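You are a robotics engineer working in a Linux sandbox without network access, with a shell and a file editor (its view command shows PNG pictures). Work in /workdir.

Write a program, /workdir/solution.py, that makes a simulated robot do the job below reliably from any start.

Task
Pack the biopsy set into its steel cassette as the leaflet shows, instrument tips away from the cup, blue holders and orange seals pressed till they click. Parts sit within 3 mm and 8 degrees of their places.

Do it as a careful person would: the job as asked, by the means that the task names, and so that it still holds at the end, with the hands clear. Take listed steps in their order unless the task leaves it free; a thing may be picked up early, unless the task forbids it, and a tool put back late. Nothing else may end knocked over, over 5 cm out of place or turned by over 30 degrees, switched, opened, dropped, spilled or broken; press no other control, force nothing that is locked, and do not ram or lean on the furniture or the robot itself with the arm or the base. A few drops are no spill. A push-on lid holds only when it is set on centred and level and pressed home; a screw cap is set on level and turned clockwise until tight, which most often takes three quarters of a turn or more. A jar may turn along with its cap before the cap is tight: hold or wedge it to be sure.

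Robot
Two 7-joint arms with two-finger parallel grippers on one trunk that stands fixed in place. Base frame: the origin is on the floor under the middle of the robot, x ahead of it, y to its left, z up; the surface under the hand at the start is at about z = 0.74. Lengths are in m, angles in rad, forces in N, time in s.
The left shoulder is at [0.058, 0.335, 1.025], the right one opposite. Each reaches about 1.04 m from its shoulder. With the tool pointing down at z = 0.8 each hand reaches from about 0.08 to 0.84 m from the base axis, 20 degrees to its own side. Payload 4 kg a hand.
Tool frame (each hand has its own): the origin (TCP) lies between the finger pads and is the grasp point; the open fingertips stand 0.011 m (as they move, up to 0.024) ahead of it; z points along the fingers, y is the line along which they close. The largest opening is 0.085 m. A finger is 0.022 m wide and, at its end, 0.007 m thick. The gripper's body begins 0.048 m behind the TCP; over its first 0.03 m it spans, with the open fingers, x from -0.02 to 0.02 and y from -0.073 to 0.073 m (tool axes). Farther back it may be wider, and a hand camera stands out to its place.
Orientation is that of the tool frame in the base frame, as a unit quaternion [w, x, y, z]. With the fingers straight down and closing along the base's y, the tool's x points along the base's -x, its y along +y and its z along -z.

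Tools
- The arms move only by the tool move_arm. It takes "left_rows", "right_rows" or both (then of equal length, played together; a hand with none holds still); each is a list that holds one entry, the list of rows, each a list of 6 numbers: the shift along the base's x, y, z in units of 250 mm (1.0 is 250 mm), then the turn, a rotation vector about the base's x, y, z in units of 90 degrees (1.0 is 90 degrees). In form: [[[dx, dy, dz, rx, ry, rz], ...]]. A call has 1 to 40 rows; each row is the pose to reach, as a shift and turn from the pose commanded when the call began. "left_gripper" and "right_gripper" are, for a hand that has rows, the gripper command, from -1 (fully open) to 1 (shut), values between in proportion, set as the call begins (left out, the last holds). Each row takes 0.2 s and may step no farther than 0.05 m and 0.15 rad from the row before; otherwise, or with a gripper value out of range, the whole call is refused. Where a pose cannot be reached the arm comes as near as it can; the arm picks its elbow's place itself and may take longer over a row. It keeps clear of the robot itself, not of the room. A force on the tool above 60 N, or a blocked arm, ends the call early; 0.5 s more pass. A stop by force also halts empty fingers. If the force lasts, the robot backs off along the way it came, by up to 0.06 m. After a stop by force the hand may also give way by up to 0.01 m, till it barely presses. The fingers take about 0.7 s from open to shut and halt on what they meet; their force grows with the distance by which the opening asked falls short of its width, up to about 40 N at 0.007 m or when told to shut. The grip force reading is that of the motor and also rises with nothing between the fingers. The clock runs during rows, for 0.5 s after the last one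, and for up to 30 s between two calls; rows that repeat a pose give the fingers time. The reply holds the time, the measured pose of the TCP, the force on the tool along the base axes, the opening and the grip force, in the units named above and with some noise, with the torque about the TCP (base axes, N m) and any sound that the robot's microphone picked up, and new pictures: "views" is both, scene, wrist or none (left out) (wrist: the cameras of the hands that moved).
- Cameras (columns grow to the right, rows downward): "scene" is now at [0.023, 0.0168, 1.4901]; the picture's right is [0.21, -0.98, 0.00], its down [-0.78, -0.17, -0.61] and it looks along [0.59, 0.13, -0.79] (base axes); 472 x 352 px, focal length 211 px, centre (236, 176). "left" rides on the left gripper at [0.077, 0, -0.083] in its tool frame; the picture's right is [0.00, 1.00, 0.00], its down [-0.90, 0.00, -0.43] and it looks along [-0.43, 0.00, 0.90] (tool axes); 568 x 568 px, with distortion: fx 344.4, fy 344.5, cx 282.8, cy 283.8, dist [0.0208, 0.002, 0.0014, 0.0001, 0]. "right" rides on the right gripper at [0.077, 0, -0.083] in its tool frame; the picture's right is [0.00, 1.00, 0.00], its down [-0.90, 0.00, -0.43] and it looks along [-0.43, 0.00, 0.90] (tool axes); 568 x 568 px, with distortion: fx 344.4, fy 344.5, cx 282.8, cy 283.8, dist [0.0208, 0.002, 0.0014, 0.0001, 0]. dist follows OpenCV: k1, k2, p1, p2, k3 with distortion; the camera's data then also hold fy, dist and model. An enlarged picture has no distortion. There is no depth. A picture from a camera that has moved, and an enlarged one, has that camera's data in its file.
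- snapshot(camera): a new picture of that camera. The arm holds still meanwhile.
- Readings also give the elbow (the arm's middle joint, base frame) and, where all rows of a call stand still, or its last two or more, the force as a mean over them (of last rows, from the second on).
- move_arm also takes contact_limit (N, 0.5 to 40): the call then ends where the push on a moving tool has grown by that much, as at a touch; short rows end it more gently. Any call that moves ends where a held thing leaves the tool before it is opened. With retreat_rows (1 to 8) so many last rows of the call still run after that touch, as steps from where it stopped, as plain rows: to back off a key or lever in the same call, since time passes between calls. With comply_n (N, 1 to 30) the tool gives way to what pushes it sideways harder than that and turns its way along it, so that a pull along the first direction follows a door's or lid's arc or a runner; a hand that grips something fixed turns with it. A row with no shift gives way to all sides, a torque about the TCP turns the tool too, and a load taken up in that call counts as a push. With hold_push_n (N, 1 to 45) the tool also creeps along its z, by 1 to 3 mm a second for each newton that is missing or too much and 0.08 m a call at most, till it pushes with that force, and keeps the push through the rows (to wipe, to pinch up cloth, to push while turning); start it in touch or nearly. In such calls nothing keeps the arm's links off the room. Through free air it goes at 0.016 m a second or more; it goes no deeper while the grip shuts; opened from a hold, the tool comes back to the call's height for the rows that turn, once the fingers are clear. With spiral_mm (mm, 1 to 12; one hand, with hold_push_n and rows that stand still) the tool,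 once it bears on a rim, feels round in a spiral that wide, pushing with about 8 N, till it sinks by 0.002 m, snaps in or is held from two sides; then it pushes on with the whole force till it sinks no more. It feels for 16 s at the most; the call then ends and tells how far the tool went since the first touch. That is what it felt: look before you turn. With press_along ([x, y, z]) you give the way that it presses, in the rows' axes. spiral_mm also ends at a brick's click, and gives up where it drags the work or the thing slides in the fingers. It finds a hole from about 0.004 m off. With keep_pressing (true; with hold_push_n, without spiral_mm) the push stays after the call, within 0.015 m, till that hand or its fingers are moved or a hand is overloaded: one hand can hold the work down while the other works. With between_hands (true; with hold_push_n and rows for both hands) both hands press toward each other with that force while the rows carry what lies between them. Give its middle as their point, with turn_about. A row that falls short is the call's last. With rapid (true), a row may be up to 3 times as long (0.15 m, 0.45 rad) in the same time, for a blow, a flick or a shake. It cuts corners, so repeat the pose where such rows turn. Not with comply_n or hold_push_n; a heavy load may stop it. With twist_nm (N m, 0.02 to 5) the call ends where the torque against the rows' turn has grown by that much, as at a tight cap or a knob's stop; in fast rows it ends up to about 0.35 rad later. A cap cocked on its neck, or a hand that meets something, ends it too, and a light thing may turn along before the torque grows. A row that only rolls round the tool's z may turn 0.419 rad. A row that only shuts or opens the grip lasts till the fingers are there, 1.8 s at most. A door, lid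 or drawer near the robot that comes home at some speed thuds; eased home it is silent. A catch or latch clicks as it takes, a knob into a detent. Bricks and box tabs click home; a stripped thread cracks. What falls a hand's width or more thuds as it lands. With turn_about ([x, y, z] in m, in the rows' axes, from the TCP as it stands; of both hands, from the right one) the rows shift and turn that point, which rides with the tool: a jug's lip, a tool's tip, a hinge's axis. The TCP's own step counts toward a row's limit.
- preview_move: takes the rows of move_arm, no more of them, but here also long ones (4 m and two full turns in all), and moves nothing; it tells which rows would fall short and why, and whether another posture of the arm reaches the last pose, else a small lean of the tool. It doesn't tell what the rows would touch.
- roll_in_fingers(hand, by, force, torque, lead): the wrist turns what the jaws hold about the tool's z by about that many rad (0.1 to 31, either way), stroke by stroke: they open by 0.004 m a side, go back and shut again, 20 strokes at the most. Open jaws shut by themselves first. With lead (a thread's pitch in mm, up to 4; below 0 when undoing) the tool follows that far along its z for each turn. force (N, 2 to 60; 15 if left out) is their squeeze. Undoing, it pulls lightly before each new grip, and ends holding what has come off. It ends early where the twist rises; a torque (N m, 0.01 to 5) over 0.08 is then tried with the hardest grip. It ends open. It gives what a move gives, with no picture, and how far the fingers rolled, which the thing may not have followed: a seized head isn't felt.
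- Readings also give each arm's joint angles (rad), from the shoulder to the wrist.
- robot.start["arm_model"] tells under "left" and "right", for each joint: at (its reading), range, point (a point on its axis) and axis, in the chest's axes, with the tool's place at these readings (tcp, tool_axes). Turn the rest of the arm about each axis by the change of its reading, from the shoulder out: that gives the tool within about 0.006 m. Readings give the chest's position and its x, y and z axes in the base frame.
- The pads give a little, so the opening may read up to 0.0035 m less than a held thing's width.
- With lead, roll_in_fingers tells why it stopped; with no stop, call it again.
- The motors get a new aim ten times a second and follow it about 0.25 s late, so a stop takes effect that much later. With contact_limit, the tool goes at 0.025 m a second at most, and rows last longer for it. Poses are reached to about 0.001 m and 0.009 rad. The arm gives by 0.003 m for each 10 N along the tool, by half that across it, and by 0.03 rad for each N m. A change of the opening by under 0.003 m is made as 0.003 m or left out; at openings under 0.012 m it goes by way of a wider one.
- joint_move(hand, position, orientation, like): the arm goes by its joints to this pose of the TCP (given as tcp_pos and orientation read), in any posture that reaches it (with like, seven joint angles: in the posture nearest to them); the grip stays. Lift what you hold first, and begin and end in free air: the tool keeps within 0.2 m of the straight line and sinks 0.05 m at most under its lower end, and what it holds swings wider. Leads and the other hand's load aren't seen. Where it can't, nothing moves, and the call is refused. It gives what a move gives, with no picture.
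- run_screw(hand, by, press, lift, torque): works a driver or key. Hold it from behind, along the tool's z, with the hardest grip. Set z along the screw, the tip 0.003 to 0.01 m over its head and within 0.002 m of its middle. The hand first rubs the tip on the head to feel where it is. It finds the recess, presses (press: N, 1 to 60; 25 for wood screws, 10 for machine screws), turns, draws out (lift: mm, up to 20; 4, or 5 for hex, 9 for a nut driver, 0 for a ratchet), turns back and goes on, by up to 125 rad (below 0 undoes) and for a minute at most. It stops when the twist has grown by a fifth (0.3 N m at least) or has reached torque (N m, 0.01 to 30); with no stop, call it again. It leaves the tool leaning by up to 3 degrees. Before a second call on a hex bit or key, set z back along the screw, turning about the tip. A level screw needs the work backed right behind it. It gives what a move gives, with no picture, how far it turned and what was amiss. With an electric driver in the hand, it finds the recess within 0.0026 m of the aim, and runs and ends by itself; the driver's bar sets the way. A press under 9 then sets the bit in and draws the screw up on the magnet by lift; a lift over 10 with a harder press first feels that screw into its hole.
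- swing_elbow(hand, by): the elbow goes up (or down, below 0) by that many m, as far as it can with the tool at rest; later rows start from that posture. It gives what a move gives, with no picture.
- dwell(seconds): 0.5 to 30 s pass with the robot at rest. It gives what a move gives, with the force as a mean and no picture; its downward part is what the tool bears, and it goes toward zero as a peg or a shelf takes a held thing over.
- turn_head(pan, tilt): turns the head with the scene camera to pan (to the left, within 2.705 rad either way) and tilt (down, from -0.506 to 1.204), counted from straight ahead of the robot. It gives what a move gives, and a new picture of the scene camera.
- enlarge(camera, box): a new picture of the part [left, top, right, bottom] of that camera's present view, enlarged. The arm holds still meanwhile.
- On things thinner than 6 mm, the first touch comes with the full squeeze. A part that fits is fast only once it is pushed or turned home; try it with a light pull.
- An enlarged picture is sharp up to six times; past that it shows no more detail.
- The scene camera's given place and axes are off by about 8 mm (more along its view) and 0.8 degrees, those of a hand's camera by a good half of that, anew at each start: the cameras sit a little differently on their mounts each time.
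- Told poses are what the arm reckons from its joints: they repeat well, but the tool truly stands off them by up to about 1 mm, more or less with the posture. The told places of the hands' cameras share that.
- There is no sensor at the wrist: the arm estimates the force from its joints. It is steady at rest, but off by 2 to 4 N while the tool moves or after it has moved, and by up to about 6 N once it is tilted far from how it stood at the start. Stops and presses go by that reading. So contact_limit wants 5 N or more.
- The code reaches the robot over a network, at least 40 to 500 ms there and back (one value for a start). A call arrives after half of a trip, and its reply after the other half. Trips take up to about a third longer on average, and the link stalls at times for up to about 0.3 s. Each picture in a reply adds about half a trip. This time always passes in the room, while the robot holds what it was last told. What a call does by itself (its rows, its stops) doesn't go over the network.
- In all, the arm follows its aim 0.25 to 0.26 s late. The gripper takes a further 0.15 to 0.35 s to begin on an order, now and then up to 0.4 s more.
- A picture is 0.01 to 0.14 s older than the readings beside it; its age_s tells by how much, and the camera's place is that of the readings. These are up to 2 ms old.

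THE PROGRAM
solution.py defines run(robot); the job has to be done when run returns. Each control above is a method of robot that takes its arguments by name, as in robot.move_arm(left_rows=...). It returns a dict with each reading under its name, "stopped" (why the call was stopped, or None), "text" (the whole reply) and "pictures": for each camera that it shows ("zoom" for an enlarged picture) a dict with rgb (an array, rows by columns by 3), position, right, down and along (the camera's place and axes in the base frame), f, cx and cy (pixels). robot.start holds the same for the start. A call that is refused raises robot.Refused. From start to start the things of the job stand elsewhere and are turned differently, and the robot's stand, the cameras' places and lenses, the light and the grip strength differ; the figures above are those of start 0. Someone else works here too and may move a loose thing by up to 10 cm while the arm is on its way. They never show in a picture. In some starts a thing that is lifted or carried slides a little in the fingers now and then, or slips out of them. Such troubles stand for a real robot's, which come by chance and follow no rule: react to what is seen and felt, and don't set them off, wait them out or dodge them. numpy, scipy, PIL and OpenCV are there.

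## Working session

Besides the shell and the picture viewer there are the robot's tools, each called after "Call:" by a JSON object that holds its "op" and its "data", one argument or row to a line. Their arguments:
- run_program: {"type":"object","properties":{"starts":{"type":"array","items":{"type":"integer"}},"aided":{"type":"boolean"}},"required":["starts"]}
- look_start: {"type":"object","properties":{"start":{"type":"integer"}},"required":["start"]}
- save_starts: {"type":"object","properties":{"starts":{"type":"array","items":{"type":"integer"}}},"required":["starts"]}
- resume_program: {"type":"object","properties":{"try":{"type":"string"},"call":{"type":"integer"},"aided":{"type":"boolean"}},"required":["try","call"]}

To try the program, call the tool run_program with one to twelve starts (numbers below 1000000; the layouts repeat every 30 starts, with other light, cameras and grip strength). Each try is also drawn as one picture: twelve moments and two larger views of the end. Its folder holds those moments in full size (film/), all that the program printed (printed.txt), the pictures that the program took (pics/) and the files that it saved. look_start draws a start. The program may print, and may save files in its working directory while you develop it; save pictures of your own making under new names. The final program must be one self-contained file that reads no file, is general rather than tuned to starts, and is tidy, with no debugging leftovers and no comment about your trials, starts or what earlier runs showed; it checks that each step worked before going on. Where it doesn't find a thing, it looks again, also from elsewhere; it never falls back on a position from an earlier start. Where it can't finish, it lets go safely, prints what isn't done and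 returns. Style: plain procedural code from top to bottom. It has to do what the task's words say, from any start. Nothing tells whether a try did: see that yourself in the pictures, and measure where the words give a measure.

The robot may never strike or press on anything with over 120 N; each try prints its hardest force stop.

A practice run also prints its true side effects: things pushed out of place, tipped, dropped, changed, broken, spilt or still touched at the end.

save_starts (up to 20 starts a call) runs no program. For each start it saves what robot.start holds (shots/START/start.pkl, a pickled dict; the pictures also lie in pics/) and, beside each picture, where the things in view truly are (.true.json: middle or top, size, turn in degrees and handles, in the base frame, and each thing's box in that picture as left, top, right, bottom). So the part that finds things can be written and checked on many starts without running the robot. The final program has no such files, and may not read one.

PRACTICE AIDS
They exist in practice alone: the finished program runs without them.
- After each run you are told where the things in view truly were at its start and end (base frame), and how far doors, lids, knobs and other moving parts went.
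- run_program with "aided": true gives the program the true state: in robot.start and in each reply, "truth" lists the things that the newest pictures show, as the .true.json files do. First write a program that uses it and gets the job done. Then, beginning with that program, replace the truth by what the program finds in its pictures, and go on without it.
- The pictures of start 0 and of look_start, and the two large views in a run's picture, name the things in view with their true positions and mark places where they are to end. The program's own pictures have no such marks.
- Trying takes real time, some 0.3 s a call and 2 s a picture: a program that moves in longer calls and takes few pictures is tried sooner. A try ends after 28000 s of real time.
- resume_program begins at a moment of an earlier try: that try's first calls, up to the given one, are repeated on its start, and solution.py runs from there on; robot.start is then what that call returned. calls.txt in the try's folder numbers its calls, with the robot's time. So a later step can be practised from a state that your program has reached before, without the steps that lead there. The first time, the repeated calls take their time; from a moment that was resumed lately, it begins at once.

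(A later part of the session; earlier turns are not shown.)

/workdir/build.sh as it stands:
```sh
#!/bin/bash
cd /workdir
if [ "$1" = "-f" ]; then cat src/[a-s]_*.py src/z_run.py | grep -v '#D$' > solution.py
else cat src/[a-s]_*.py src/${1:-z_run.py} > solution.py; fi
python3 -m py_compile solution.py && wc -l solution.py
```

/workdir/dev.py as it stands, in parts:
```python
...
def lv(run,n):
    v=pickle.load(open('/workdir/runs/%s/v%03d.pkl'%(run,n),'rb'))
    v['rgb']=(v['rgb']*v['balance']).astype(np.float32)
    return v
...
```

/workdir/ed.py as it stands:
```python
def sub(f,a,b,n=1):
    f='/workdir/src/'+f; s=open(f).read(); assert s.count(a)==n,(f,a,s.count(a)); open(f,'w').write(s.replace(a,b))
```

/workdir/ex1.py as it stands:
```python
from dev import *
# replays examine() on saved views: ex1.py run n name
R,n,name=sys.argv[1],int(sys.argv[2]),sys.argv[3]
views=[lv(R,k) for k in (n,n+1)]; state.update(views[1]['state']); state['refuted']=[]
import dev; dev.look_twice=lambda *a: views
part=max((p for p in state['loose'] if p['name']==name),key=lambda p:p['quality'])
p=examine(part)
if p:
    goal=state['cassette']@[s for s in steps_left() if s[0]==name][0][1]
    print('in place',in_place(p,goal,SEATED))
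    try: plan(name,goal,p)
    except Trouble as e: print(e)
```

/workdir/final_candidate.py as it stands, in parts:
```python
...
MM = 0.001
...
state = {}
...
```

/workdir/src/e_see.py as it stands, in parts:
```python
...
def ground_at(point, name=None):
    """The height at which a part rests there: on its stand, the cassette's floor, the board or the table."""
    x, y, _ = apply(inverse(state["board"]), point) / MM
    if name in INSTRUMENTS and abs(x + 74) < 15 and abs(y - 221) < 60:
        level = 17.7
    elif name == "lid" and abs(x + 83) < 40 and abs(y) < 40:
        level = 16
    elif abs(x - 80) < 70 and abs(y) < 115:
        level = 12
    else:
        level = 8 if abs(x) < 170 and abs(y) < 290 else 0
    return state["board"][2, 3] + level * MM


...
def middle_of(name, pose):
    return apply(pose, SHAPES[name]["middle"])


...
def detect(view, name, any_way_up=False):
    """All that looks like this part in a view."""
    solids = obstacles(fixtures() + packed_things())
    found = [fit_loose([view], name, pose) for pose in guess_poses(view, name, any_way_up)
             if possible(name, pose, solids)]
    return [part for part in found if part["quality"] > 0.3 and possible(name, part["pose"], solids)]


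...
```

```bash
cd /workdir && sed -n 796,830p runs/027_start122/log.txt | cut -c1-220; cat dev.py; cat src/c_arm.py
```

```text
1124.7   132 last look lid 0.76 0.62 [1.0, -0.4, -0.4] [0.1, 0.1, -0.0] TRUE est-true [0.3, 0.4, 0.4] yaw -90.0 tilt 0 (est 0.1)
1126.0   132      r [497.1, 50.4, 805.5] [0.1, -16.2, -0.1] err [0.0, 0.0, -0.2] F [-0.7, -1.2, 0.5] w 0.068 0.0 stops so far: 1
1128.4   132      r [496.6, 50.7, 783.8] [0.1, -16.1, -0.1] err [-0.5, 0.3, -0.2] F [-0.5, -1.1, 1.1] w 0.068 0.0 stops so far: 1
1130.1   132      r [496.5, 50.6, 784.1] [0.0, -16.1, -0.2] err [-0.6, 0.2, 0.1] F [-0.6, -1.0, 0.4] w 0.0601 38.8 stops so far: 1
1131.5   132      r [496.3, 51.0, 814.0] [0.0, -16.1, -0.2] err [-0.8, 0.6, 0.0] F [-1.4, -0.8, -1.2] w 0.0601 38.5 stops so far: 1
1133.7   132      r [603.8, 50.5, 832.1] [-0.1, -16.7, -0.5] err [-0.6, -0.2, -0.4] F [0.4, -0.4, -0.1] w 0.0601 39.0 stops so far: 1
1133.7   132 INJECT drop 6 10 [609.8, 50.4, 804.3] [0.4, -0.5, -90.5]
1134.9   132      r [657.4, 50.8, 841.0] [-0.1, -16.4, -0.5] err [-0.6, -0.0, -0.7] F [1.8, -1.2, 0.6] w 0.0724 0.1 stops so far: 1
1136.5   132      r [657.6, 50.7, 842.0] [-0.1, -16.3, -0.5] err [-0.4, -0.1, 0.3] F [0.4, -1.4, 1.5] w 0.0 30.4 stops so far: 1
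1136.5   132 LOST lid
1136.5   132 TROUBLE lid it slipped out of the fingers
1142.0   132      r [359.2, -519.9, 1029.8] [1.4, 4.8, -31.8] err [-0.8, 0.1, -0.2] F [1.1, -1.3, 1.2] w 0.0 30.8 stops so far: 1
1146.7   133      l [552.0, 32.6, 880.0] [-5.0, -17.2, -31.6] err [0.2, 0.8, -0.7] F [0.1, -1.5, 0.6] w 0.0853 0.1 stops so far: 1
1147.9   133     photo 134 left
1150.0   133      l [653.4, 129.8, 879.9] [-3.1, -17.7, -19.4] err [0.1, 1.3, -0.8] F [-0.2, -0.8, 0.0] w 0.0853 0.1 stops so far: 1
1151.3   133     photo 135 left
1151.3   142 examine lid 0.12/0 0.15/1 [626.9, 36.0, 802.2] [29.2, -25.7, 81.2] TRUE est-true [6.0, -22.1, 12.8] yaw -90.0 tilt 0 (est 35.6)
1151.3   143 stock seal 0.92 [400, -72, 749]; seal 0.90 [464, -330, 748]
1163.9   143      l [561.2, 74.6, 1020.6] [-4.3, -17.7, -27.5] err [-0.0, 1.3, -0.1] F [0.2, -0.5, 0.3] w 0.0853 0.1 stops so far: 1
1165.2   143     photo 136 left
1165.2   145 stock seal 0.92 [400, -72, 749]; seal 0.90 [464, -330, 748]
1168.9   145      l [668.5, 193.3, 1016.2] [-2.1, -17.9, -13.3] err [0.7, 0.8, -0.5] F [1.1, 0.0, 0.1] w 0.0853 0.1 stops so far: 1
1170.2   145     photo 137 left
1172.9   145      l [666.3, 444.2, 1016.4] [1.4, -17.9, 9.9] err [0.0, 1.1, -0.3] F [-0.2, -0.9, 1.4] w 0.0853 0.1 stops so far: 1
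1174.2   145     photo 138 left
1177.1   145      l [367.9, 436.8, 1016.3] [2.8, -17.8, 17.4] err [0.1, 1.0, -0.4] F [0.7, -0.3, 1.4] w 0.0853 0.1 stops so far: 1
1178.4   145     photo 139 left
1181.0   145      l [370.5, 200.3, 1016.4] [-3.7, -17.5, -23.7] err [-0.2, 0.5, -0.3] F [-0.1, -1.6, 0.5] w 0.0853 0.1 stops so far: 1
1182.2   145     photo 140 left
1182.2   146 stock seal 0.92 [400, -72, 749]; seal 0.90 [464, -330, 748]
1182.2   146 stock seal 0.92 [400, -72, 749]; seal 0.90 [464, -330, 748]
1182.2   146 stock seal 0.92 [400, -72, 749]; seal 0.90 [464, -330, 748]
1182.2   146 stock seal 0.92 [400, -72, 749]; seal 0.90 [464, -330, 748]
1186.8   146      l [360.0, 521.1, 1030.0] [-1.4, 4.6, 31.6] err [0.0, 1.1, 0.0] F [-0.9, -0.4, 0.0] w 0.0853 0.1 stops so far: 1
1191.3   147      r [668.4, -93.9, 1017.7] [3.6, -18.0, 20.8] err [-0.3, 0.9, -0.0] F [-0.6, -2.0, 1.2] w 0.0853 0.1 stops so far: 1
import glob, pickle, sys, numpy as np
np.set_printoptions(precision=2,suppress=True,linewidth=170)
src="".join(open(f).read() for f in sorted(glob.glob('/workdir/src/[a-s]_*.py')))
open('/tmp/lib_all.py','w').write(src)
exec(compile(src,'/tmp/lib_all.py','exec'))
def note(*w): print(*[str(x)[:260] for x in w])
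def lv(run,n):
    v=pickle.load(open('/workdir/runs/%s/v%03d.pkl'%(run,n),'rb'))
    v['rgb']=(v['rgb']*v['balance']).astype(np.float32)
    return v
def gridrect(v,plane,half,pixel,step=10,gain=1.3):
    im=np.clip(rectify(v,v['rgb'].astype(np.float32),plane,half,pixel)*gain,0,255).astype(np.uint8)[:,:,::-1].copy()
    h,w=im.shape[:2]
    for k in range(-300,300):
        u=int(round(w//2+k*MM/pixel)); t=int(round(h//2+k*MM/pixel))
        if 0<=u<w:
            cv2.line(im,(u,0),(u,10 if k%5==0 else 4),(0,0,255),1)
            if k%step==0: cv2.putText(im,str(k),(u+2,22),0,0.4,(0,0,255),1); im[::4,u]=(0,0,255)
        if 0<=t<h:
            cv2.line(im,(0,t),(10 if k%5==0 else 4,t),(0,0,255),1)
            if k%step==0: cv2.putText(im,str(k),(12,t-2),0,0.4,(0,0,255),1); im[t,::4]=(0,0,255)
    return im
def stack(ims,out='m.png'):
    w=max(i.shape[1] for i in ims)
    cv2.imwrite(out,np.vstack([np.pad(i,((0,4),(0,w-i.shape[1]),(0,0))) for i in ims]))
def row(ims):
    h=max(i.shape[0] for i in ims)
    return np.hstack([np.pad(i,((0,h-i.shape[0]),(0,4),(0,0))) for i in ims])
# ---------------------------------------------------------------- the arms

UPPER_ARM, FOREARM, WRIST = 0.421, 0.3145, 0.3095
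JOINT_SIGNS = {"left": np.array([-1, 1, 1, 1, 1, 1, 1]), "right": np.array([1, 1, -1, 1, -1, 1, -1])}
DOWN = turn(X, 180)


def shoulder(hand):
    return np.array([0.06, 0.335 * SIDE[hand], 1.025])


def other(hand):
    return "left" if hand == "right" else "right"


def nearer_hand(point):
    return "left" if point[1] > 0 else "right"


def tool_from_joints(hand, joints):
    a = joints * JOINT_SIGNS[hand]
    pose = shift(*shoulder(hand))
    for i, link in enumerate((UPPER_ARM, FOREARM, WRIST)):
        pose = pose @ spin(Z * a[2 * i]) @ spin(Y * a[2 * i + 1]) @ shift(z=link)
    return pose @ spin(Z * (a[6] + np.pi))


def postures(hand, tools):
    """Elbow-up joint angles for many tool poses, and how strained each is (inf: out of reach)."""
    span = tools[:, :3, 3] - WRIST * tools[:, :3, 2] - shoulder(hand)
    distance = length(span)
    bend = np.arccos(np.clip((distance ** 2 - UPPER_ARM ** 2 - FOREARM ** 2) / (2 * UPPER_ARM * FOREARM), -1, 1))
    clear_of_trunk = span[:, 0] > 0.14 + 0.55 * np.clip(-span[:, 1] * SIDE[hand] - 0.4, 0, 0.3)
    joints, least = np.zeros((len(tools), 7)), np.full(len(tools), np.inf)
    for swivel in (0 * bend, 0 * bend + 0.6, 0 * bend - 0.6):
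        ahead, aside = FOREARM * np.sin(bend) * np.cos(swivel), FOREARM * np.sin(bend) * np.sin(swivel)
        out = np.sqrt(np.maximum(length(span[:, :2]) ** 2 - aside ** 2, 1e-6))
        pan = np.arctan2(span[:, 1], span[:, 0]) - np.arctan2(aside, out)
        pitch = np.arctan2(out, span[:, 2]) - np.arctan2(ahead, UPPER_ARM + FOREARM * np.cos(bend))
        forearm = Rotation.from_euler("ZYZ", np.c_[pan, pitch, swivel]) * Rotation.from_rotvec(np.outer(bend, Y))
        m = (forearm.inv().as_matrix() @ tools[:, :3, :3] * [-1, -1, 1]).transpose(1, 2, 0)
        twist, roll = np.arctan2(m[1, 2], m[0, 2]), np.arctan2(m[2, 1], -m[2, 0])
        flex = np.arccos(np.clip(m[2, 2], -1, 1))
        excess = np.maximum(np.c_[0.8 - bend, flex - 1.7, 0.5 - flex, abs(twist) - 1.5, abs(roll) - 2.2], 0)
        cost = excess @ [4, 3, 6, 1.5, 2] + 0.4 * abs(swivel) + 0.05 * abs(roll)
        better = (cost < least) & (distance > 0.29) & (distance < 0.72) & clear_of_trunk
        better &= (np.abs(np.c_[flex, twist, roll, pan]) < [1.95, 2.6, 2.8, 1.9]).all(axis=1)
        joints[better], least[better] = np.c_[pan, pitch, swivel, bend, twist, flex, roll][better], cost[better]
    return joints * JOINT_SIGNS[hand], least


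def strain(hand, tool):
    return postures(hand, tool[None])[1][0]


def within_reach(hand, tool):
    """Draws a pose in toward the shoulder where it would stretch the arm straight."""
    span = tool[:3, 3] - WRIST * tool[:3, 2] - shoulder(hand)
    excess = length(span[:2]) - np.sqrt(max(0.722 ** 2 - span[2] ** 2, 0))
    return shift(*-max(excess, 0) * unit(span[:2])) @ tool


def tool_pose(hand):
    w, x, y, z = state["reply"][hand + "_orientation"]
    return shift(*state["reply"][hand + "_tcp_pos"]) @ spin(Rotation.from_quat([x, y, z, w]).as_rotvec())


def opening(hand):
    return state["reply"][hand + "_gripper_width"]


def force(hand):
    return np.array(state["reply"][hand + "_ft_force"])


def held_pose(hand):
    return tool_pose(hand) @ state["held"][hand]["pose"]


def check_grips():
    """Notices a part that has left the fingers, and notes the ground below as the place to look for it."""
    for hand, held in list(state["held"].items()):
        if opening(hand) < held["width"] - 6 * MM:
            pose = stood(held["name"], RESTS[KIND[held["name"]]][0][0], middle_of(held["name"], held_pose(hand)))
            del state["held"][hand]
            if not state["held"]:
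                state["loose"].append({"name": held["name"], "pose": pose, "quality": 1, "leeway": 0.1})
                note("LOST", held["name"])  #D
                raise Trouble("it slipped out of the fingers")


def take_reply(hand, reply, target):
    """Keeps the readings and the commanded pose; tells whether the call ran to its end."""
    state["reply"] = reply
    sounds = " ".join(line for line in reply["text"].splitlines() if line.startswith("heard"))
    state["clicks"] += sounds.count("snap") + sounds.count("click") - sounds.count("pop")
    complete = not reply["stopped"] and "out of reach" not in reply["text"]
    state["aim"][hand] = target if complete else tool_pose(hand)
    extra = [l[:230] for l in reply["text"].splitlines() if not l.startswith(("time", "left_", "right_", "chest", "head ", "left joints", "right joints"))]  #D
    note("    ", hand[0], brief(tool_pose(hand) @ DOWN), "err", np.round((tool_pose(hand) - target)[:3, 3] / MM, 1).tolist(), "F", force(hand).tolist(), "w", opening(hand), reply[hand + "_grasp_force"], *extra)  #D
    check_grips()
    return complete


def move(hand, *targets, width=None, step=0.04, rest=0, **options):
    """Moves in straight lines through the targets; the fingers set off for the width at once."""
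    path = [state["aim"][hand]]
    for target in targets or path[:1]:
        last = path[-1]
        way, swing = (target - last)[:3, 3], rotvec(target @ inverse(last))
        count = int(max(length(way) / step, length(swing) / 0.13)) + 1
        path += [placed_at(spin(swing * share) @ last, last[:3, 3] + way * share)
                 for share in np.arange(1, count + 1) / count]
    path += path[-1:] * rest
    if width is not None:
        options[hand + "_gripper"] = float(np.clip(1 - 2 * width / 0.085, -1, 1))
    while len(path) > 1:
        rows = []
        for pose in path[1:41]:
            rows.append([*(pose - path[0])[:3, 3] / 0.25, *rotvec(pose @ inverse(path[0])) / (np.pi / 2)])
            if length(rows[-1][3:]) > 1.5:
                break
        path = path[len(rows):]
        options[hand + "_rows"] = [np.array(rows).tolist()]
        if not take_reply(hand, state["robot"].move_arm(**options), path[0]):
            return False
    return True


def swing_to(hand, target):
    """Goes to a pose in free air by the joints."""
    x, y, z, w = Rotation.from_matrix(target[:3, :3]).as_quat().tolist()
    reply = state["robot"].joint_move(hand=hand, position=target[:3, 3].tolist(), orientation=[w, x, y, z],
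                                      like=postures(hand, target[None])[0][0].tolist())
    return take_reply(hand, reply, target)


def outward(hand, point, lean, roll=0, sideways=0):
    """A tool orientation that leans away from the shoulder, with the camera on the far side."""
    return turn(Z, heading(point - shoulder(hand))) @ turn(Y, -lean) @ turn(X, sideways) @ turn(Z, roll) @ DOWN


# ---------------------------------------------------------------- keeping clear of things

def fingertip(width):
    """How far ahead of the TCP the fingertips stand."""
    return np.interp(width, [0, 0.036, 0.06, 0.085], [0.024, 0.023, 0.019, 0.0108])


def fingers(tool, width):
    return [("finger", tool @ turn(Z, angle) @ shift(0, width / 2, fingertip(width))) for angle in (0, 180)]


def skin(name, spacing):
    """Points spread over the surface of a shape."""
    points = [SHAPES[name]["corners"], SHAPES[name]["edges"][::2, 0]]
    for piece in SHAPES[name]["solids"]:
        ranges = [np.arange(values.min() + spacing / 2, values.max(), spacing) for values in piece["corners"].T]
        grid = np.stack(np.meshgrid(*ranges), axis=-1).reshape(-1, 3)
        heights = grid @ piece["planes"][:, :3].T + piece["planes"][:, 3]
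        height, normal = heights.max(axis=1), piece["planes"][heights.argmax(axis=1), :3]
        points.append((grid - height[:, None] * normal)[(height < 0) & (height > -spacing)])
    return np.vstack(points)


FINGER_SKIN, PALM_SKIN = skin("finger", 7 * MM), skin("palm", 14 * MM)


def gripper_points(width):
    return np.vstack([PALM_SKIN] + [apply(pose, FINGER_SKIN) for _, pose in fingers(np.eye(4), width)])


def fixtures():
    frames = {"table": "board", "board": "board", "floor": "cassette", "walls": "cassette", "leaflet": "leaflet"}
    return [(name, state[frame]) for name, frame in frames.items() if frame in state]


def packed_things():
    return [(name, state["cassette"] @ pose) for name, pose in state["packed"]]


def surroundings(but=None):
    return fixtures() + packed_things() + [(part["name"], part["pose"]) for part in state["loose"] if part is not but]


def obstacles(things):
    """The things' solids, each drawn down to the ground: bounding boxes and planes."""
    bounds, planes = [], []
    for name, pose in things:
        for piece in SHAPES[name]["solids"]:
            corners, normals = apply(pose, piece["corners"]), piece["planes"][:, :3] @ pose[:3, :3].T
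            normals[:, 2] = np.maximum(normals[:, 2], 0)
            normals = np.vstack([unit(normals[length(normals) > 0.05]), Z])
            bounds.append([[*corners.min(axis=0)[:2], 0], corners.max(axis=0)])
            planes.append((normals.T, (corners @ normals.T).max(axis=0)))
    return np.array(bounds).reshape(-1, 2, 3) + [[-15 * MM], [15 * MM]], planes


def gaps(points, solids):
    """How far the points stay from each solid near them; below zero they are inside."""
    bounds, planes = solids
    result = [15 * MM]
    for i in np.flatnonzero(((bounds[:, 0] < points.max(axis=0)) & (bounds[:, 1] > points.min(axis=0))).all(axis=1)):
        near = points[points[:, 2] < bounds[i, 1, 2]]
        near = near[((near > bounds[i, 0]) & (near < bounds[i, 1])).all(axis=1)]
        if len(near):
            result.append((near @ planes[i][0] - planes[i][1]).max(axis=1).min())
    return np.array(result)


def safe_way(hand, target, width):
    """Waypoints to a pose that turn the tool as its joints would and pass over or in front of things."""
    start = state["aim"][hand]
    begin, end = np.array(state["reply"][hand + "_joint angles"]), postures(hand, target[None])[0][0]
    count = int(max(length((target - start)[:3, 3]) / 0.03, np.abs(end - begin).max() / 0.15,
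                    length(rotvec(target @ inverse(start))) / 0.11)) + 2
    first, last = (rotvec(pose @ inverse(tool_from_joints(hand, joints)))
                   for pose, joints in ((start, begin), (target, end)))
    way = np.array([placed_at(spin(first * (1 - s) + last * s) @ tool_from_joints(hand, begin * (1 - s) + end * s),
                              (start * (1 - s) + target * s)[:3, 3]) for s in np.linspace(0, 1, count)])
    body, idle = gripper_points(max(width, opening(hand))), other(hand)
    if hand in state["held"]:
        held = state["held"][hand]
        body = np.vstack([body, apply(held["pose"], SHAPES[held["name"]]["edges"][:, 0])])
    things = surroundings() + [("palm", tool_pose(idle)), *fingers(tool_pose(idle), opening(idle))]
    solids = obstacles(things + ([(state["held"][idle]["name"], held_pose(idle))] if idle in state["held"] else []))
    for rise, back in sorted(itertools.product(np.arange(0, 0.33, 0.015), (0, 0.06, 0.12, 0.2)), key=sum):
        raised = way.copy()
        raised[:, 2, 3] = np.maximum(way[:, 2, 3], way[:, 2, 3].min() + rise)
        detour = raised.copy()
        detour[:, 0, 3] = np.minimum(way[:, 0, 3], way[:, 0, 3].max() - back)
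        path = [within_reach(hand, pose) for pose in (raised[0], *detour, raised[-1])]
        if all(gaps(apply((a + b) / 2, body), solids).min() > 7 * MM and gaps(apply(b, body), solids).min() > 7 * MM
               for a, b in zip(path[:1] + path, path)):
            way = [b for a, b in zip([start] + path, path) if not np.allclose(a, b, atol=1e-5)]
            pauses = [[b] * 2 * int(b[2, 3] > a[2, 3] + 5 * MM) for a, b in ((start, path[0]), (target, path[-1]))]
            return pauses[0] + way + pauses[1] + [target]
    raise Trouble("no clear way")


def travel(hand, target, width=None):
    """Brings a hand through free air to a pose."""
    way = safe_way(hand, target, width or 0)
    if not move(hand, *way, width=width):
        if state["reply"]["stopped"]:
            raise Trouble("stopped on the way")
        note("    short of the way, going by joints")  #D
        above = shift(z=0.07) @ target
        if not (move(hand, shift(z=0.07) @ tool_pose(hand)) and swing_to(hand, above) and move(hand, target)):
            raise Trouble("out of reach")


def park(hand):
    spot = np.array([0.36, 0.52 * SIDE[hand], 1.03])
    if length(tool_pose(hand)[:3, 3] - spot) > 0.02:
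        travel(hand, placed_at(outward(hand, spot, -5), spot))
```

```bash
cd /workdir && python3 vv.py 3 420 027_122:134 027_122:135 027_122:136 && cat src/d_cam.py
```

```text
# ---------------------------------------------------------------- the hand cameras

TABLE_HEIGHT, FLOOR_HEIGHT = 0.74, 0.012
HOLE_PITCH, HOLE_ROWS, ROWS_UNDER_RIBS = 11 * MM, np.array([5, 9]), (0, 8)

# The tool's lean, roll and sideways tilt (degrees), the cassette's distance and how far aside it is in the picture.
CALIBRATION_VIEWS = ((25, 0, 0, 0.33, 0), (22, 80, 0, 0.27, 0), (12, 130, 0, 0.3, 0), (32, 0, 22, 0.25, 0),
                     (20, 0, 0, 0.28, -0.4), (20, 0, 0, 0.28, 0.4), (32, 0, -22, 0.27, 0), (18, -85, 0, 0.26, 0))


def told_camera(picture):
    axes = np.array([picture["right"], picture["down"], picture["along"]]).T
    return shift(*picture["position"]) @ spin(Rotation.from_matrix(axes).as_rotvec())


def project(view, points):
    local = apply(inverse(view["camera"]), points)
    return view["centre"] + view["f"] * local[..., :2] / np.maximum(local[..., 2:], 1e-3)


def cast(view, pixels, height):
    """Where the rays through these pixels meet a level plane."""
    pixels = np.atleast_2d(pixels)
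    rays = np.c_[(pixels - view["centre"]) / view["f"], np.ones(len(pixels))] @ view["camera"][:3, :3].T
    eye = view["camera"][:3, 3]
    return eye + rays * (height - eye[2]) / np.minimum(rays[:, 2:], -0.05)


def rectify(view, image, plane, half, pixel):
    """The picture as it falls on the x-y plane of a pose; that origin is the middle pixel."""
    count = np.round(np.multiply(half, [1, 1]) / pixel).astype(int)
    cells = np.array([[pixel, 0, -count[0] * pixel], [0, pixel, -count[1] * pixel], [0, 0, 0], [0, 0, 1]])
    lens = np.array([[view["f"], 0, view["centre"][0]], [0, view["f"], view["centre"][1]], [0, 0, 1]])
    excess = pixel / pixel_size(view, plane[:3, 3])
    if excess > 1.3:
        image = cv2.GaussianBlur(image, (0, 0), 0.4 * excess)
    return cv2.warpPerspective(image, lens @ (inverse(view["camera"]) @ plane)[:3] @ cells, tuple(2 * count + 1),
                               flags=cv2.INTER_LINEAR | cv2.WARP_INVERSE_MAP, borderMode=cv2.BORDER_REPLICATE)


def pixel_size(view, point):
    return length(point - view["camera"][:3, 3]) / view["f"]


def photo(hand, point, half):
    """Lets the arm come to rest and takes an enlarged picture that reaches `half` to each side of a point."""
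    state["reply"] = state["robot"].dwell(seconds=0.7)
    lens = state["lens"][hand]
    size = len(lens["rgb"])
    whole = {"camera": tool_pose(hand) @ state["mount"][hand] @ state["skew"][hand],
             "f": lens["f"], "centre": np.array([lens["cx"], lens["cy"]])}
    reach = np.clip(half * lens["f"] / apply(inverse(whole["camera"]), point)[2], size / 12, size / 2 - 4)
    middle = np.clip(project(whole, point), reach + 1, size - reach - 1)
    box = np.round([*middle - reach, *middle + reach]).astype(int).tolist()
    reply = state["robot"].enlarge(camera=hand, box=box)
    state["truth"] = reply.get("truth")  #D
    picture = reply["pictures"]["zoom"]
    told = told_camera(picture)
    view = {"rgb": picture["rgb"] * state["balance"][hand], "told": told, "camera": told @ state["skew"][hand],
            "f": picture["f"], "centre": np.array([picture["cx"], picture["cy"]]),
            "tool": tool_pose(hand), "width": opening(hand)}
    state["shots"] = state.get("shots", 0) + 1  #D
    view["n"] = state["shots"]  #D
    pickle.dump({**view, "hand": hand, "rgb": picture["rgb"], "balance": state["balance"][hand], "time": state["reply"]["time"], "state": {k: state[k] for k in state if k not in ("robot", "reply", "lens")}}, open("v%03d.pkl" % view["n"], "wb"))  #D
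    note("    photo", view["n"], hand)  #D
    return view


def camera_at(hand, orientation, eye):
    """The tool pose that brings the hand's camera to a point."""
    return placed_at(orientation, eye - apply(orientation, state["mount"][hand][:3, 3]))


def photo_from(hand, eye, spot, half):
    """Pictures a spot with the camera about at a point, as squarely as reach and room allow."""
    park(other(hand))
    options = []
    for lean, back in itertools.product(range(-17, 54, 5), (-0.12, -0.08, -0.04, 0, 0.04, 0.08, 0.14)):
        tool = camera_at(hand, outward(hand, eye, lean), eye - back * X)
        askance = angle_between(apply(inverse(tool @ state["mount"][hand]), spot), np.array([0, -0.2, 1]))
        cost = strain(hand, tool) + abs(lean - 18) / 30 + (askance / 22) ** 4 + 25 * abs(back)
        options.append((cost, len(options), tool))
    for cost, _, tool in sorted(options):
        if cost < np.inf and gaps(apply(tool, gripper_points(0.085)), obstacles(surroundings())).min() > 12 * MM:
            travel(hand, tool, width=0.085)
            return photo(hand, spot, half)
    raise Trouble("out of sight")


def floor_holes(view, floor, half):
    """Small round dark spots in the plane of the cassette's floor, as points of that plane."""
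    pixel = 0.35 * MM
    grey = cv2.GaussianBlur(rectify(view, view["rgb"].mean(axis=2), floor, half, pixel), (0, 0), 0.8)
    ground = cv2.morphologyEx(grey, cv2.MORPH_CLOSE, cv2.getStructuringElement(cv2.MORPH_ELLIPSE, (15, 15)))
    dark = 1 - grey / (ground + 1)
    _, _, stats, centres = cv2.connectedComponentsWithStats((dark > 0.25).astype(np.uint8))
    wide, high, area = stats[:, 2:].T
    good = (area > 30) & (area < 130) & (np.abs(wide - high) <= 2) & (area > 0.62 * wide * high)
    return np.c_[(centres[good] - np.array(grey.shape[::-1]) // 2) * pixel, np.zeros(good.sum())]


def grid_points(spots):
    """The spots that have two neighbours at the pitch of the grid and none nearer."""
    if len(spots) < 12:
        return spots[:0]
    distances = cKDTree(spots).query(spots, 3)[0][:, 1:]
    return spots[(np.abs(distances / HOLE_PITCH - 1) < 0.08).all(axis=1)]


def match_holes(view, floor):
    """Pairs the holes in a picture with the grid: their places on the floor and their pixels."""
    spots = grid_points(floor_holes(view, floor, (0.085, 0.125)))
    if len(spots) < 12:
        return None
    cells = spots[:, :2] / HOLE_PITCH
    seed = cells[np.argmin(length(cells - np.median(cells, axis=0)))]
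    lattice = cells - seed + np.round(seed)
    for reach in (2.5, 4, 6, 9, 25):
        fits = (length(cells - seed) < reach) & (length(lattice - np.round(lattice)) < 0.25)
        if fits.sum() >= 12:
            warp = cv2.findHomography(cells[fits], np.round(lattice[fits]))[0]
            lattice = lattice if warp is None else cv2.perspectiveTransform(cells[None], warp)[0]
    index, fits = np.round(lattice), length(lattice - np.round(lattice)) < 0.1
    best, best_score = None, 10
    for slip in itertools.product(range(-2, 3), repeat=2):
        holes = np.c_[(index - slip) * HOLE_PITCH, np.zeros(len(index))]
        kept = fits & (np.abs(index - slip) <= HOLE_ROWS).all(axis=1) & ~np.isin((index - slip)[:, 1], ROWS_UNDER_RIBS)
        kept &= ~hidden(apply(floor, holes), view["camera"][:3, 3], [("walls", floor)])
        score = kept.sum() - 2 * length(seed - np.round(seed) + slip)
        if score > best_score:
            best, best_score = (holes[kept], project(view, apply(floor, spots[kept]))), score
    return best


def find_cassette(hand):
    """Looks for the perforated floor from several places and returns its rough pose."""
    for x, y in ((0.6, 0.02), (0.6, 0.25), (0.6, -0.15), (0.42, 0.05)):
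        level = shift(x + 0.05, y, TABLE_HEIGHT + FLOOR_HEIGHT)
        spots = grid_points(floor_holes(photo_from(hand, np.array([x, y, 1.12]), level[:3, 3], 0.24), level, 0.26))
        if len(spots) > 60:
            spots = spots[length(spots - np.median(spots, axis=0)) < 0.14]
            links = spots[cKDTree(spots).query(spots, 2)[1][:, 1]] - spots
            level = level @ spin(Z * np.angle(((links[:, 0] + 1j * links[:, 1]) ** 4).sum()) / 4)
            local = apply(inverse(placed_at(level, 0)), spots)
            return level @ shift(*np.percentile(local, [3, 97], axis=0).mean(axis=0))
    raise Trouble("the cassette is not to be seen")


def calibrate(hand):
    """Finds how the camera sits on its hand, and the cassette's pose, from views of the floor's holes."""
    floor, sights, guess = state["cassette"], [], np.zeros(10)
    spread = np.array([5 * MM] * 3 + [0.01] * 3 + [0.02, 0.02, 5 * MM, 0.1])

    def floor_for(x):
        return floor @ shift(*x[6:9]) @ spin(Z * x[9])

    def misfit(x):
        errors = [(project({**view, "camera": view["told"] @ nudge(x)}, apply(floor_for(x), holes)) - pixels).ravel()
                  * pixel_size(view, floor[:3, 3]) / MM / np.sqrt(len(holes)) for view, holes, pixels in sights]
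        return np.concatenate(errors + [0.1 * x / spread])

    for lean, roll, sideways, distance, aside in CALIBRATION_VIEWS:
        for extra in (0, 6, 12, 18):
            orientation = outward(hand, floor[:3, 3], lean + extra, roll, sideways)
            sight = apply(orientation @ placed_at(state["mount"][hand], 0), unit(np.array([aside, -0.12, 1])))
            tool = camera_at(hand, orientation, floor[:3, 3] - distance * sight)
            if strain(hand, tool) < 2.5:
                break
        else:
            continue
        travel(hand, tool)
        view = photo(hand, floor[:3, 3], 0.125)
        match = match_holes(view, floor_for(guess))
        if match is not None:
            sights.append((view, *match))
            guess = least_squares(misfit, guess, loss="soft_l1", f_scale=0.02, x_scale=spread).x
            state["skew"][hand] = nudge(guess)
            note("calib", len(match[0]), np.round(guess / MM, 1).tolist(), "rms", np.round(np.sqrt((misfit(guess)[:-10] ** 2).sum() / len(sights)), 3))  #D
    if len(sights) < 4:
        raise Trouble("too few views of the cassette's floor")
    state["cassette"] = floor_for(guess)
    view = {**sights[0][0], "camera": sights[0][0]["told"] @ state["skew"][hand]}
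    steel = np.median(rectify(view, view["rgb"], state["cassette"], (0.05, 0.09), MM).reshape(-1, 3), axis=0)
    state["balance"][hand] = state["balance"][hand] * steel.mean() / steel
    note("cassette", brief(state["cassette"]), "steel", steel, "skew", brief(state["skew"][hand]))  #D


def sight_cassette(view):
    """Corrects the cassette's pose by the holes that a near view shows."""
    floor = state["cassette"]
    spots = floor_holes(view, floor, (0.064, 0.108))
    slip = np.angle(np.exp(2j * np.pi * spots / HOLE_PITCH).sum(axis=0)) / (2 * np.pi) * HOLE_PITCH
    holes = np.round((spots - slip) / HOLE_PITCH) * HOLE_PITCH
    near = length(spots - slip - holes) < 2.5 * MM
    holes, pixels = holes[near], project(view, apply(floor, spots[near]))

    def floor_for(x):
        return floor @ shift(*x[:3] * MM) @ turn(Z, x[3])

    def errors(x):
        return (apply(inverse(floor_for(x)), cast(view, pixels, floor_for(x)[2, 3])) - holes)[:, :2] / MM

    if len(holes) >= 8:
        x = least_squares(lambda x: np.r_[errors(x).ravel(), x * [0.02, 0.02, 0.5, 0.15]], [*slip / MM, 0],
                          loss="cauchy", f_scale=0.2).x
        agreeing = np.sum(length(errors(x)) < 0.35)
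        note("    cassette", len(holes), agreeing, np.round(x, 2).tolist())  #D
        if agreeing >= max(8, len(holes) / 2):
            state["cassette"] = floor_for(x)
```

View /workdir/m.png

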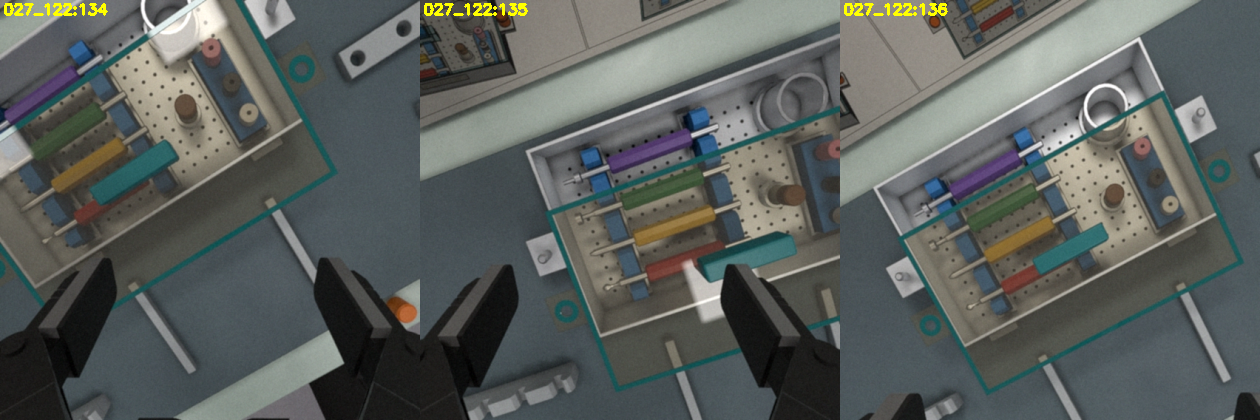

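```bash
cd /workdir && cp -r src src_027 && python3 - <<'E'
from ed import sub
sub('e_see.py','''    """The height at which a part rests there: on its stand, the cassette's floor, the board or the table."""''','''    """The height at which a part rests there: on its stand, the cassette's rim or floor, the board or the table."""''')
sub('e_see.py','''        level = 12
''','''        level = 47.5 if name == "lid" else 12
''')
E
time python3 ex1.py 027_start122 134 lid
python3 - <<'E'
from dev import *
for n in (136,137,141):
    v=lv('027_start122',n); state.update(v['state'])
    print(n,[(round(p['quality'],2),np.round(middle_of('lid',p['pose'])/MM)) for p in detect(v,'lid',True)])
E
```

```text
examine lid 0.71/0 0.71/1 [620.1, 52.4, 788.0] [0.0, -0.3, 89.8] TRUE est-true [-0.9, 0.4, 0.5] yaw -90.0 tilt 0 (est 0.2)
settled [620.1, 52.5, 787.8] [0.0, -0.0, 89.8] TRUE est-true [-0.9, 0.5, 0.3] yaw -90.0 tilt 0 (est 0.0)
stock lid 2.00 [620, 52, 800]; seal 0.92 [400, -72, 749]; seal 0.90 [464, -330, 748]
examine lid 0.71/0 0.71/1 [620.1, 52.4, 788.0] [0.0, -0.3, 89.8] TRUE est-true [-0.9, 0.4, 0.5] yaw -90.0 tilt 0 (est 0.2)
settled [620.1, 52.5, 787.8] [0.0, -0.0, 89.8] TRUE est-true [-0.9, 0.5, 0.3] yaw -90.0 tilt 0 (est 0.0)
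stock lid 2.00 [620, 52, 800]; seal 0.92 [400, -72, 749]; seal 0.90 [464, -330, 748]
in place False
plan lid 0.08 2 | take left g18 0.0 [615, 53, 816, 0, -16, 0] | seat left g18 0.0 [658, 51, 816, 0, -16, 0]
136 [(np.float64(0.85), array([620.,  52., 800.]))]
137 []
141 []
real	0m7.422s
user	0m7.543s
sys	0m0.035s
```

```bash
cd /workdir && ./build.sh -f && awk 'length>120' solution.py | wc -l && cp solution.py final_candidate.py && ./build.sh && df -h /workdir | tail -1 && du -sh runs
```

```text
1724 solution.py
0
1771 solution.py
/dev/vda        252G   21G   61G  26% /
19G	runs
```

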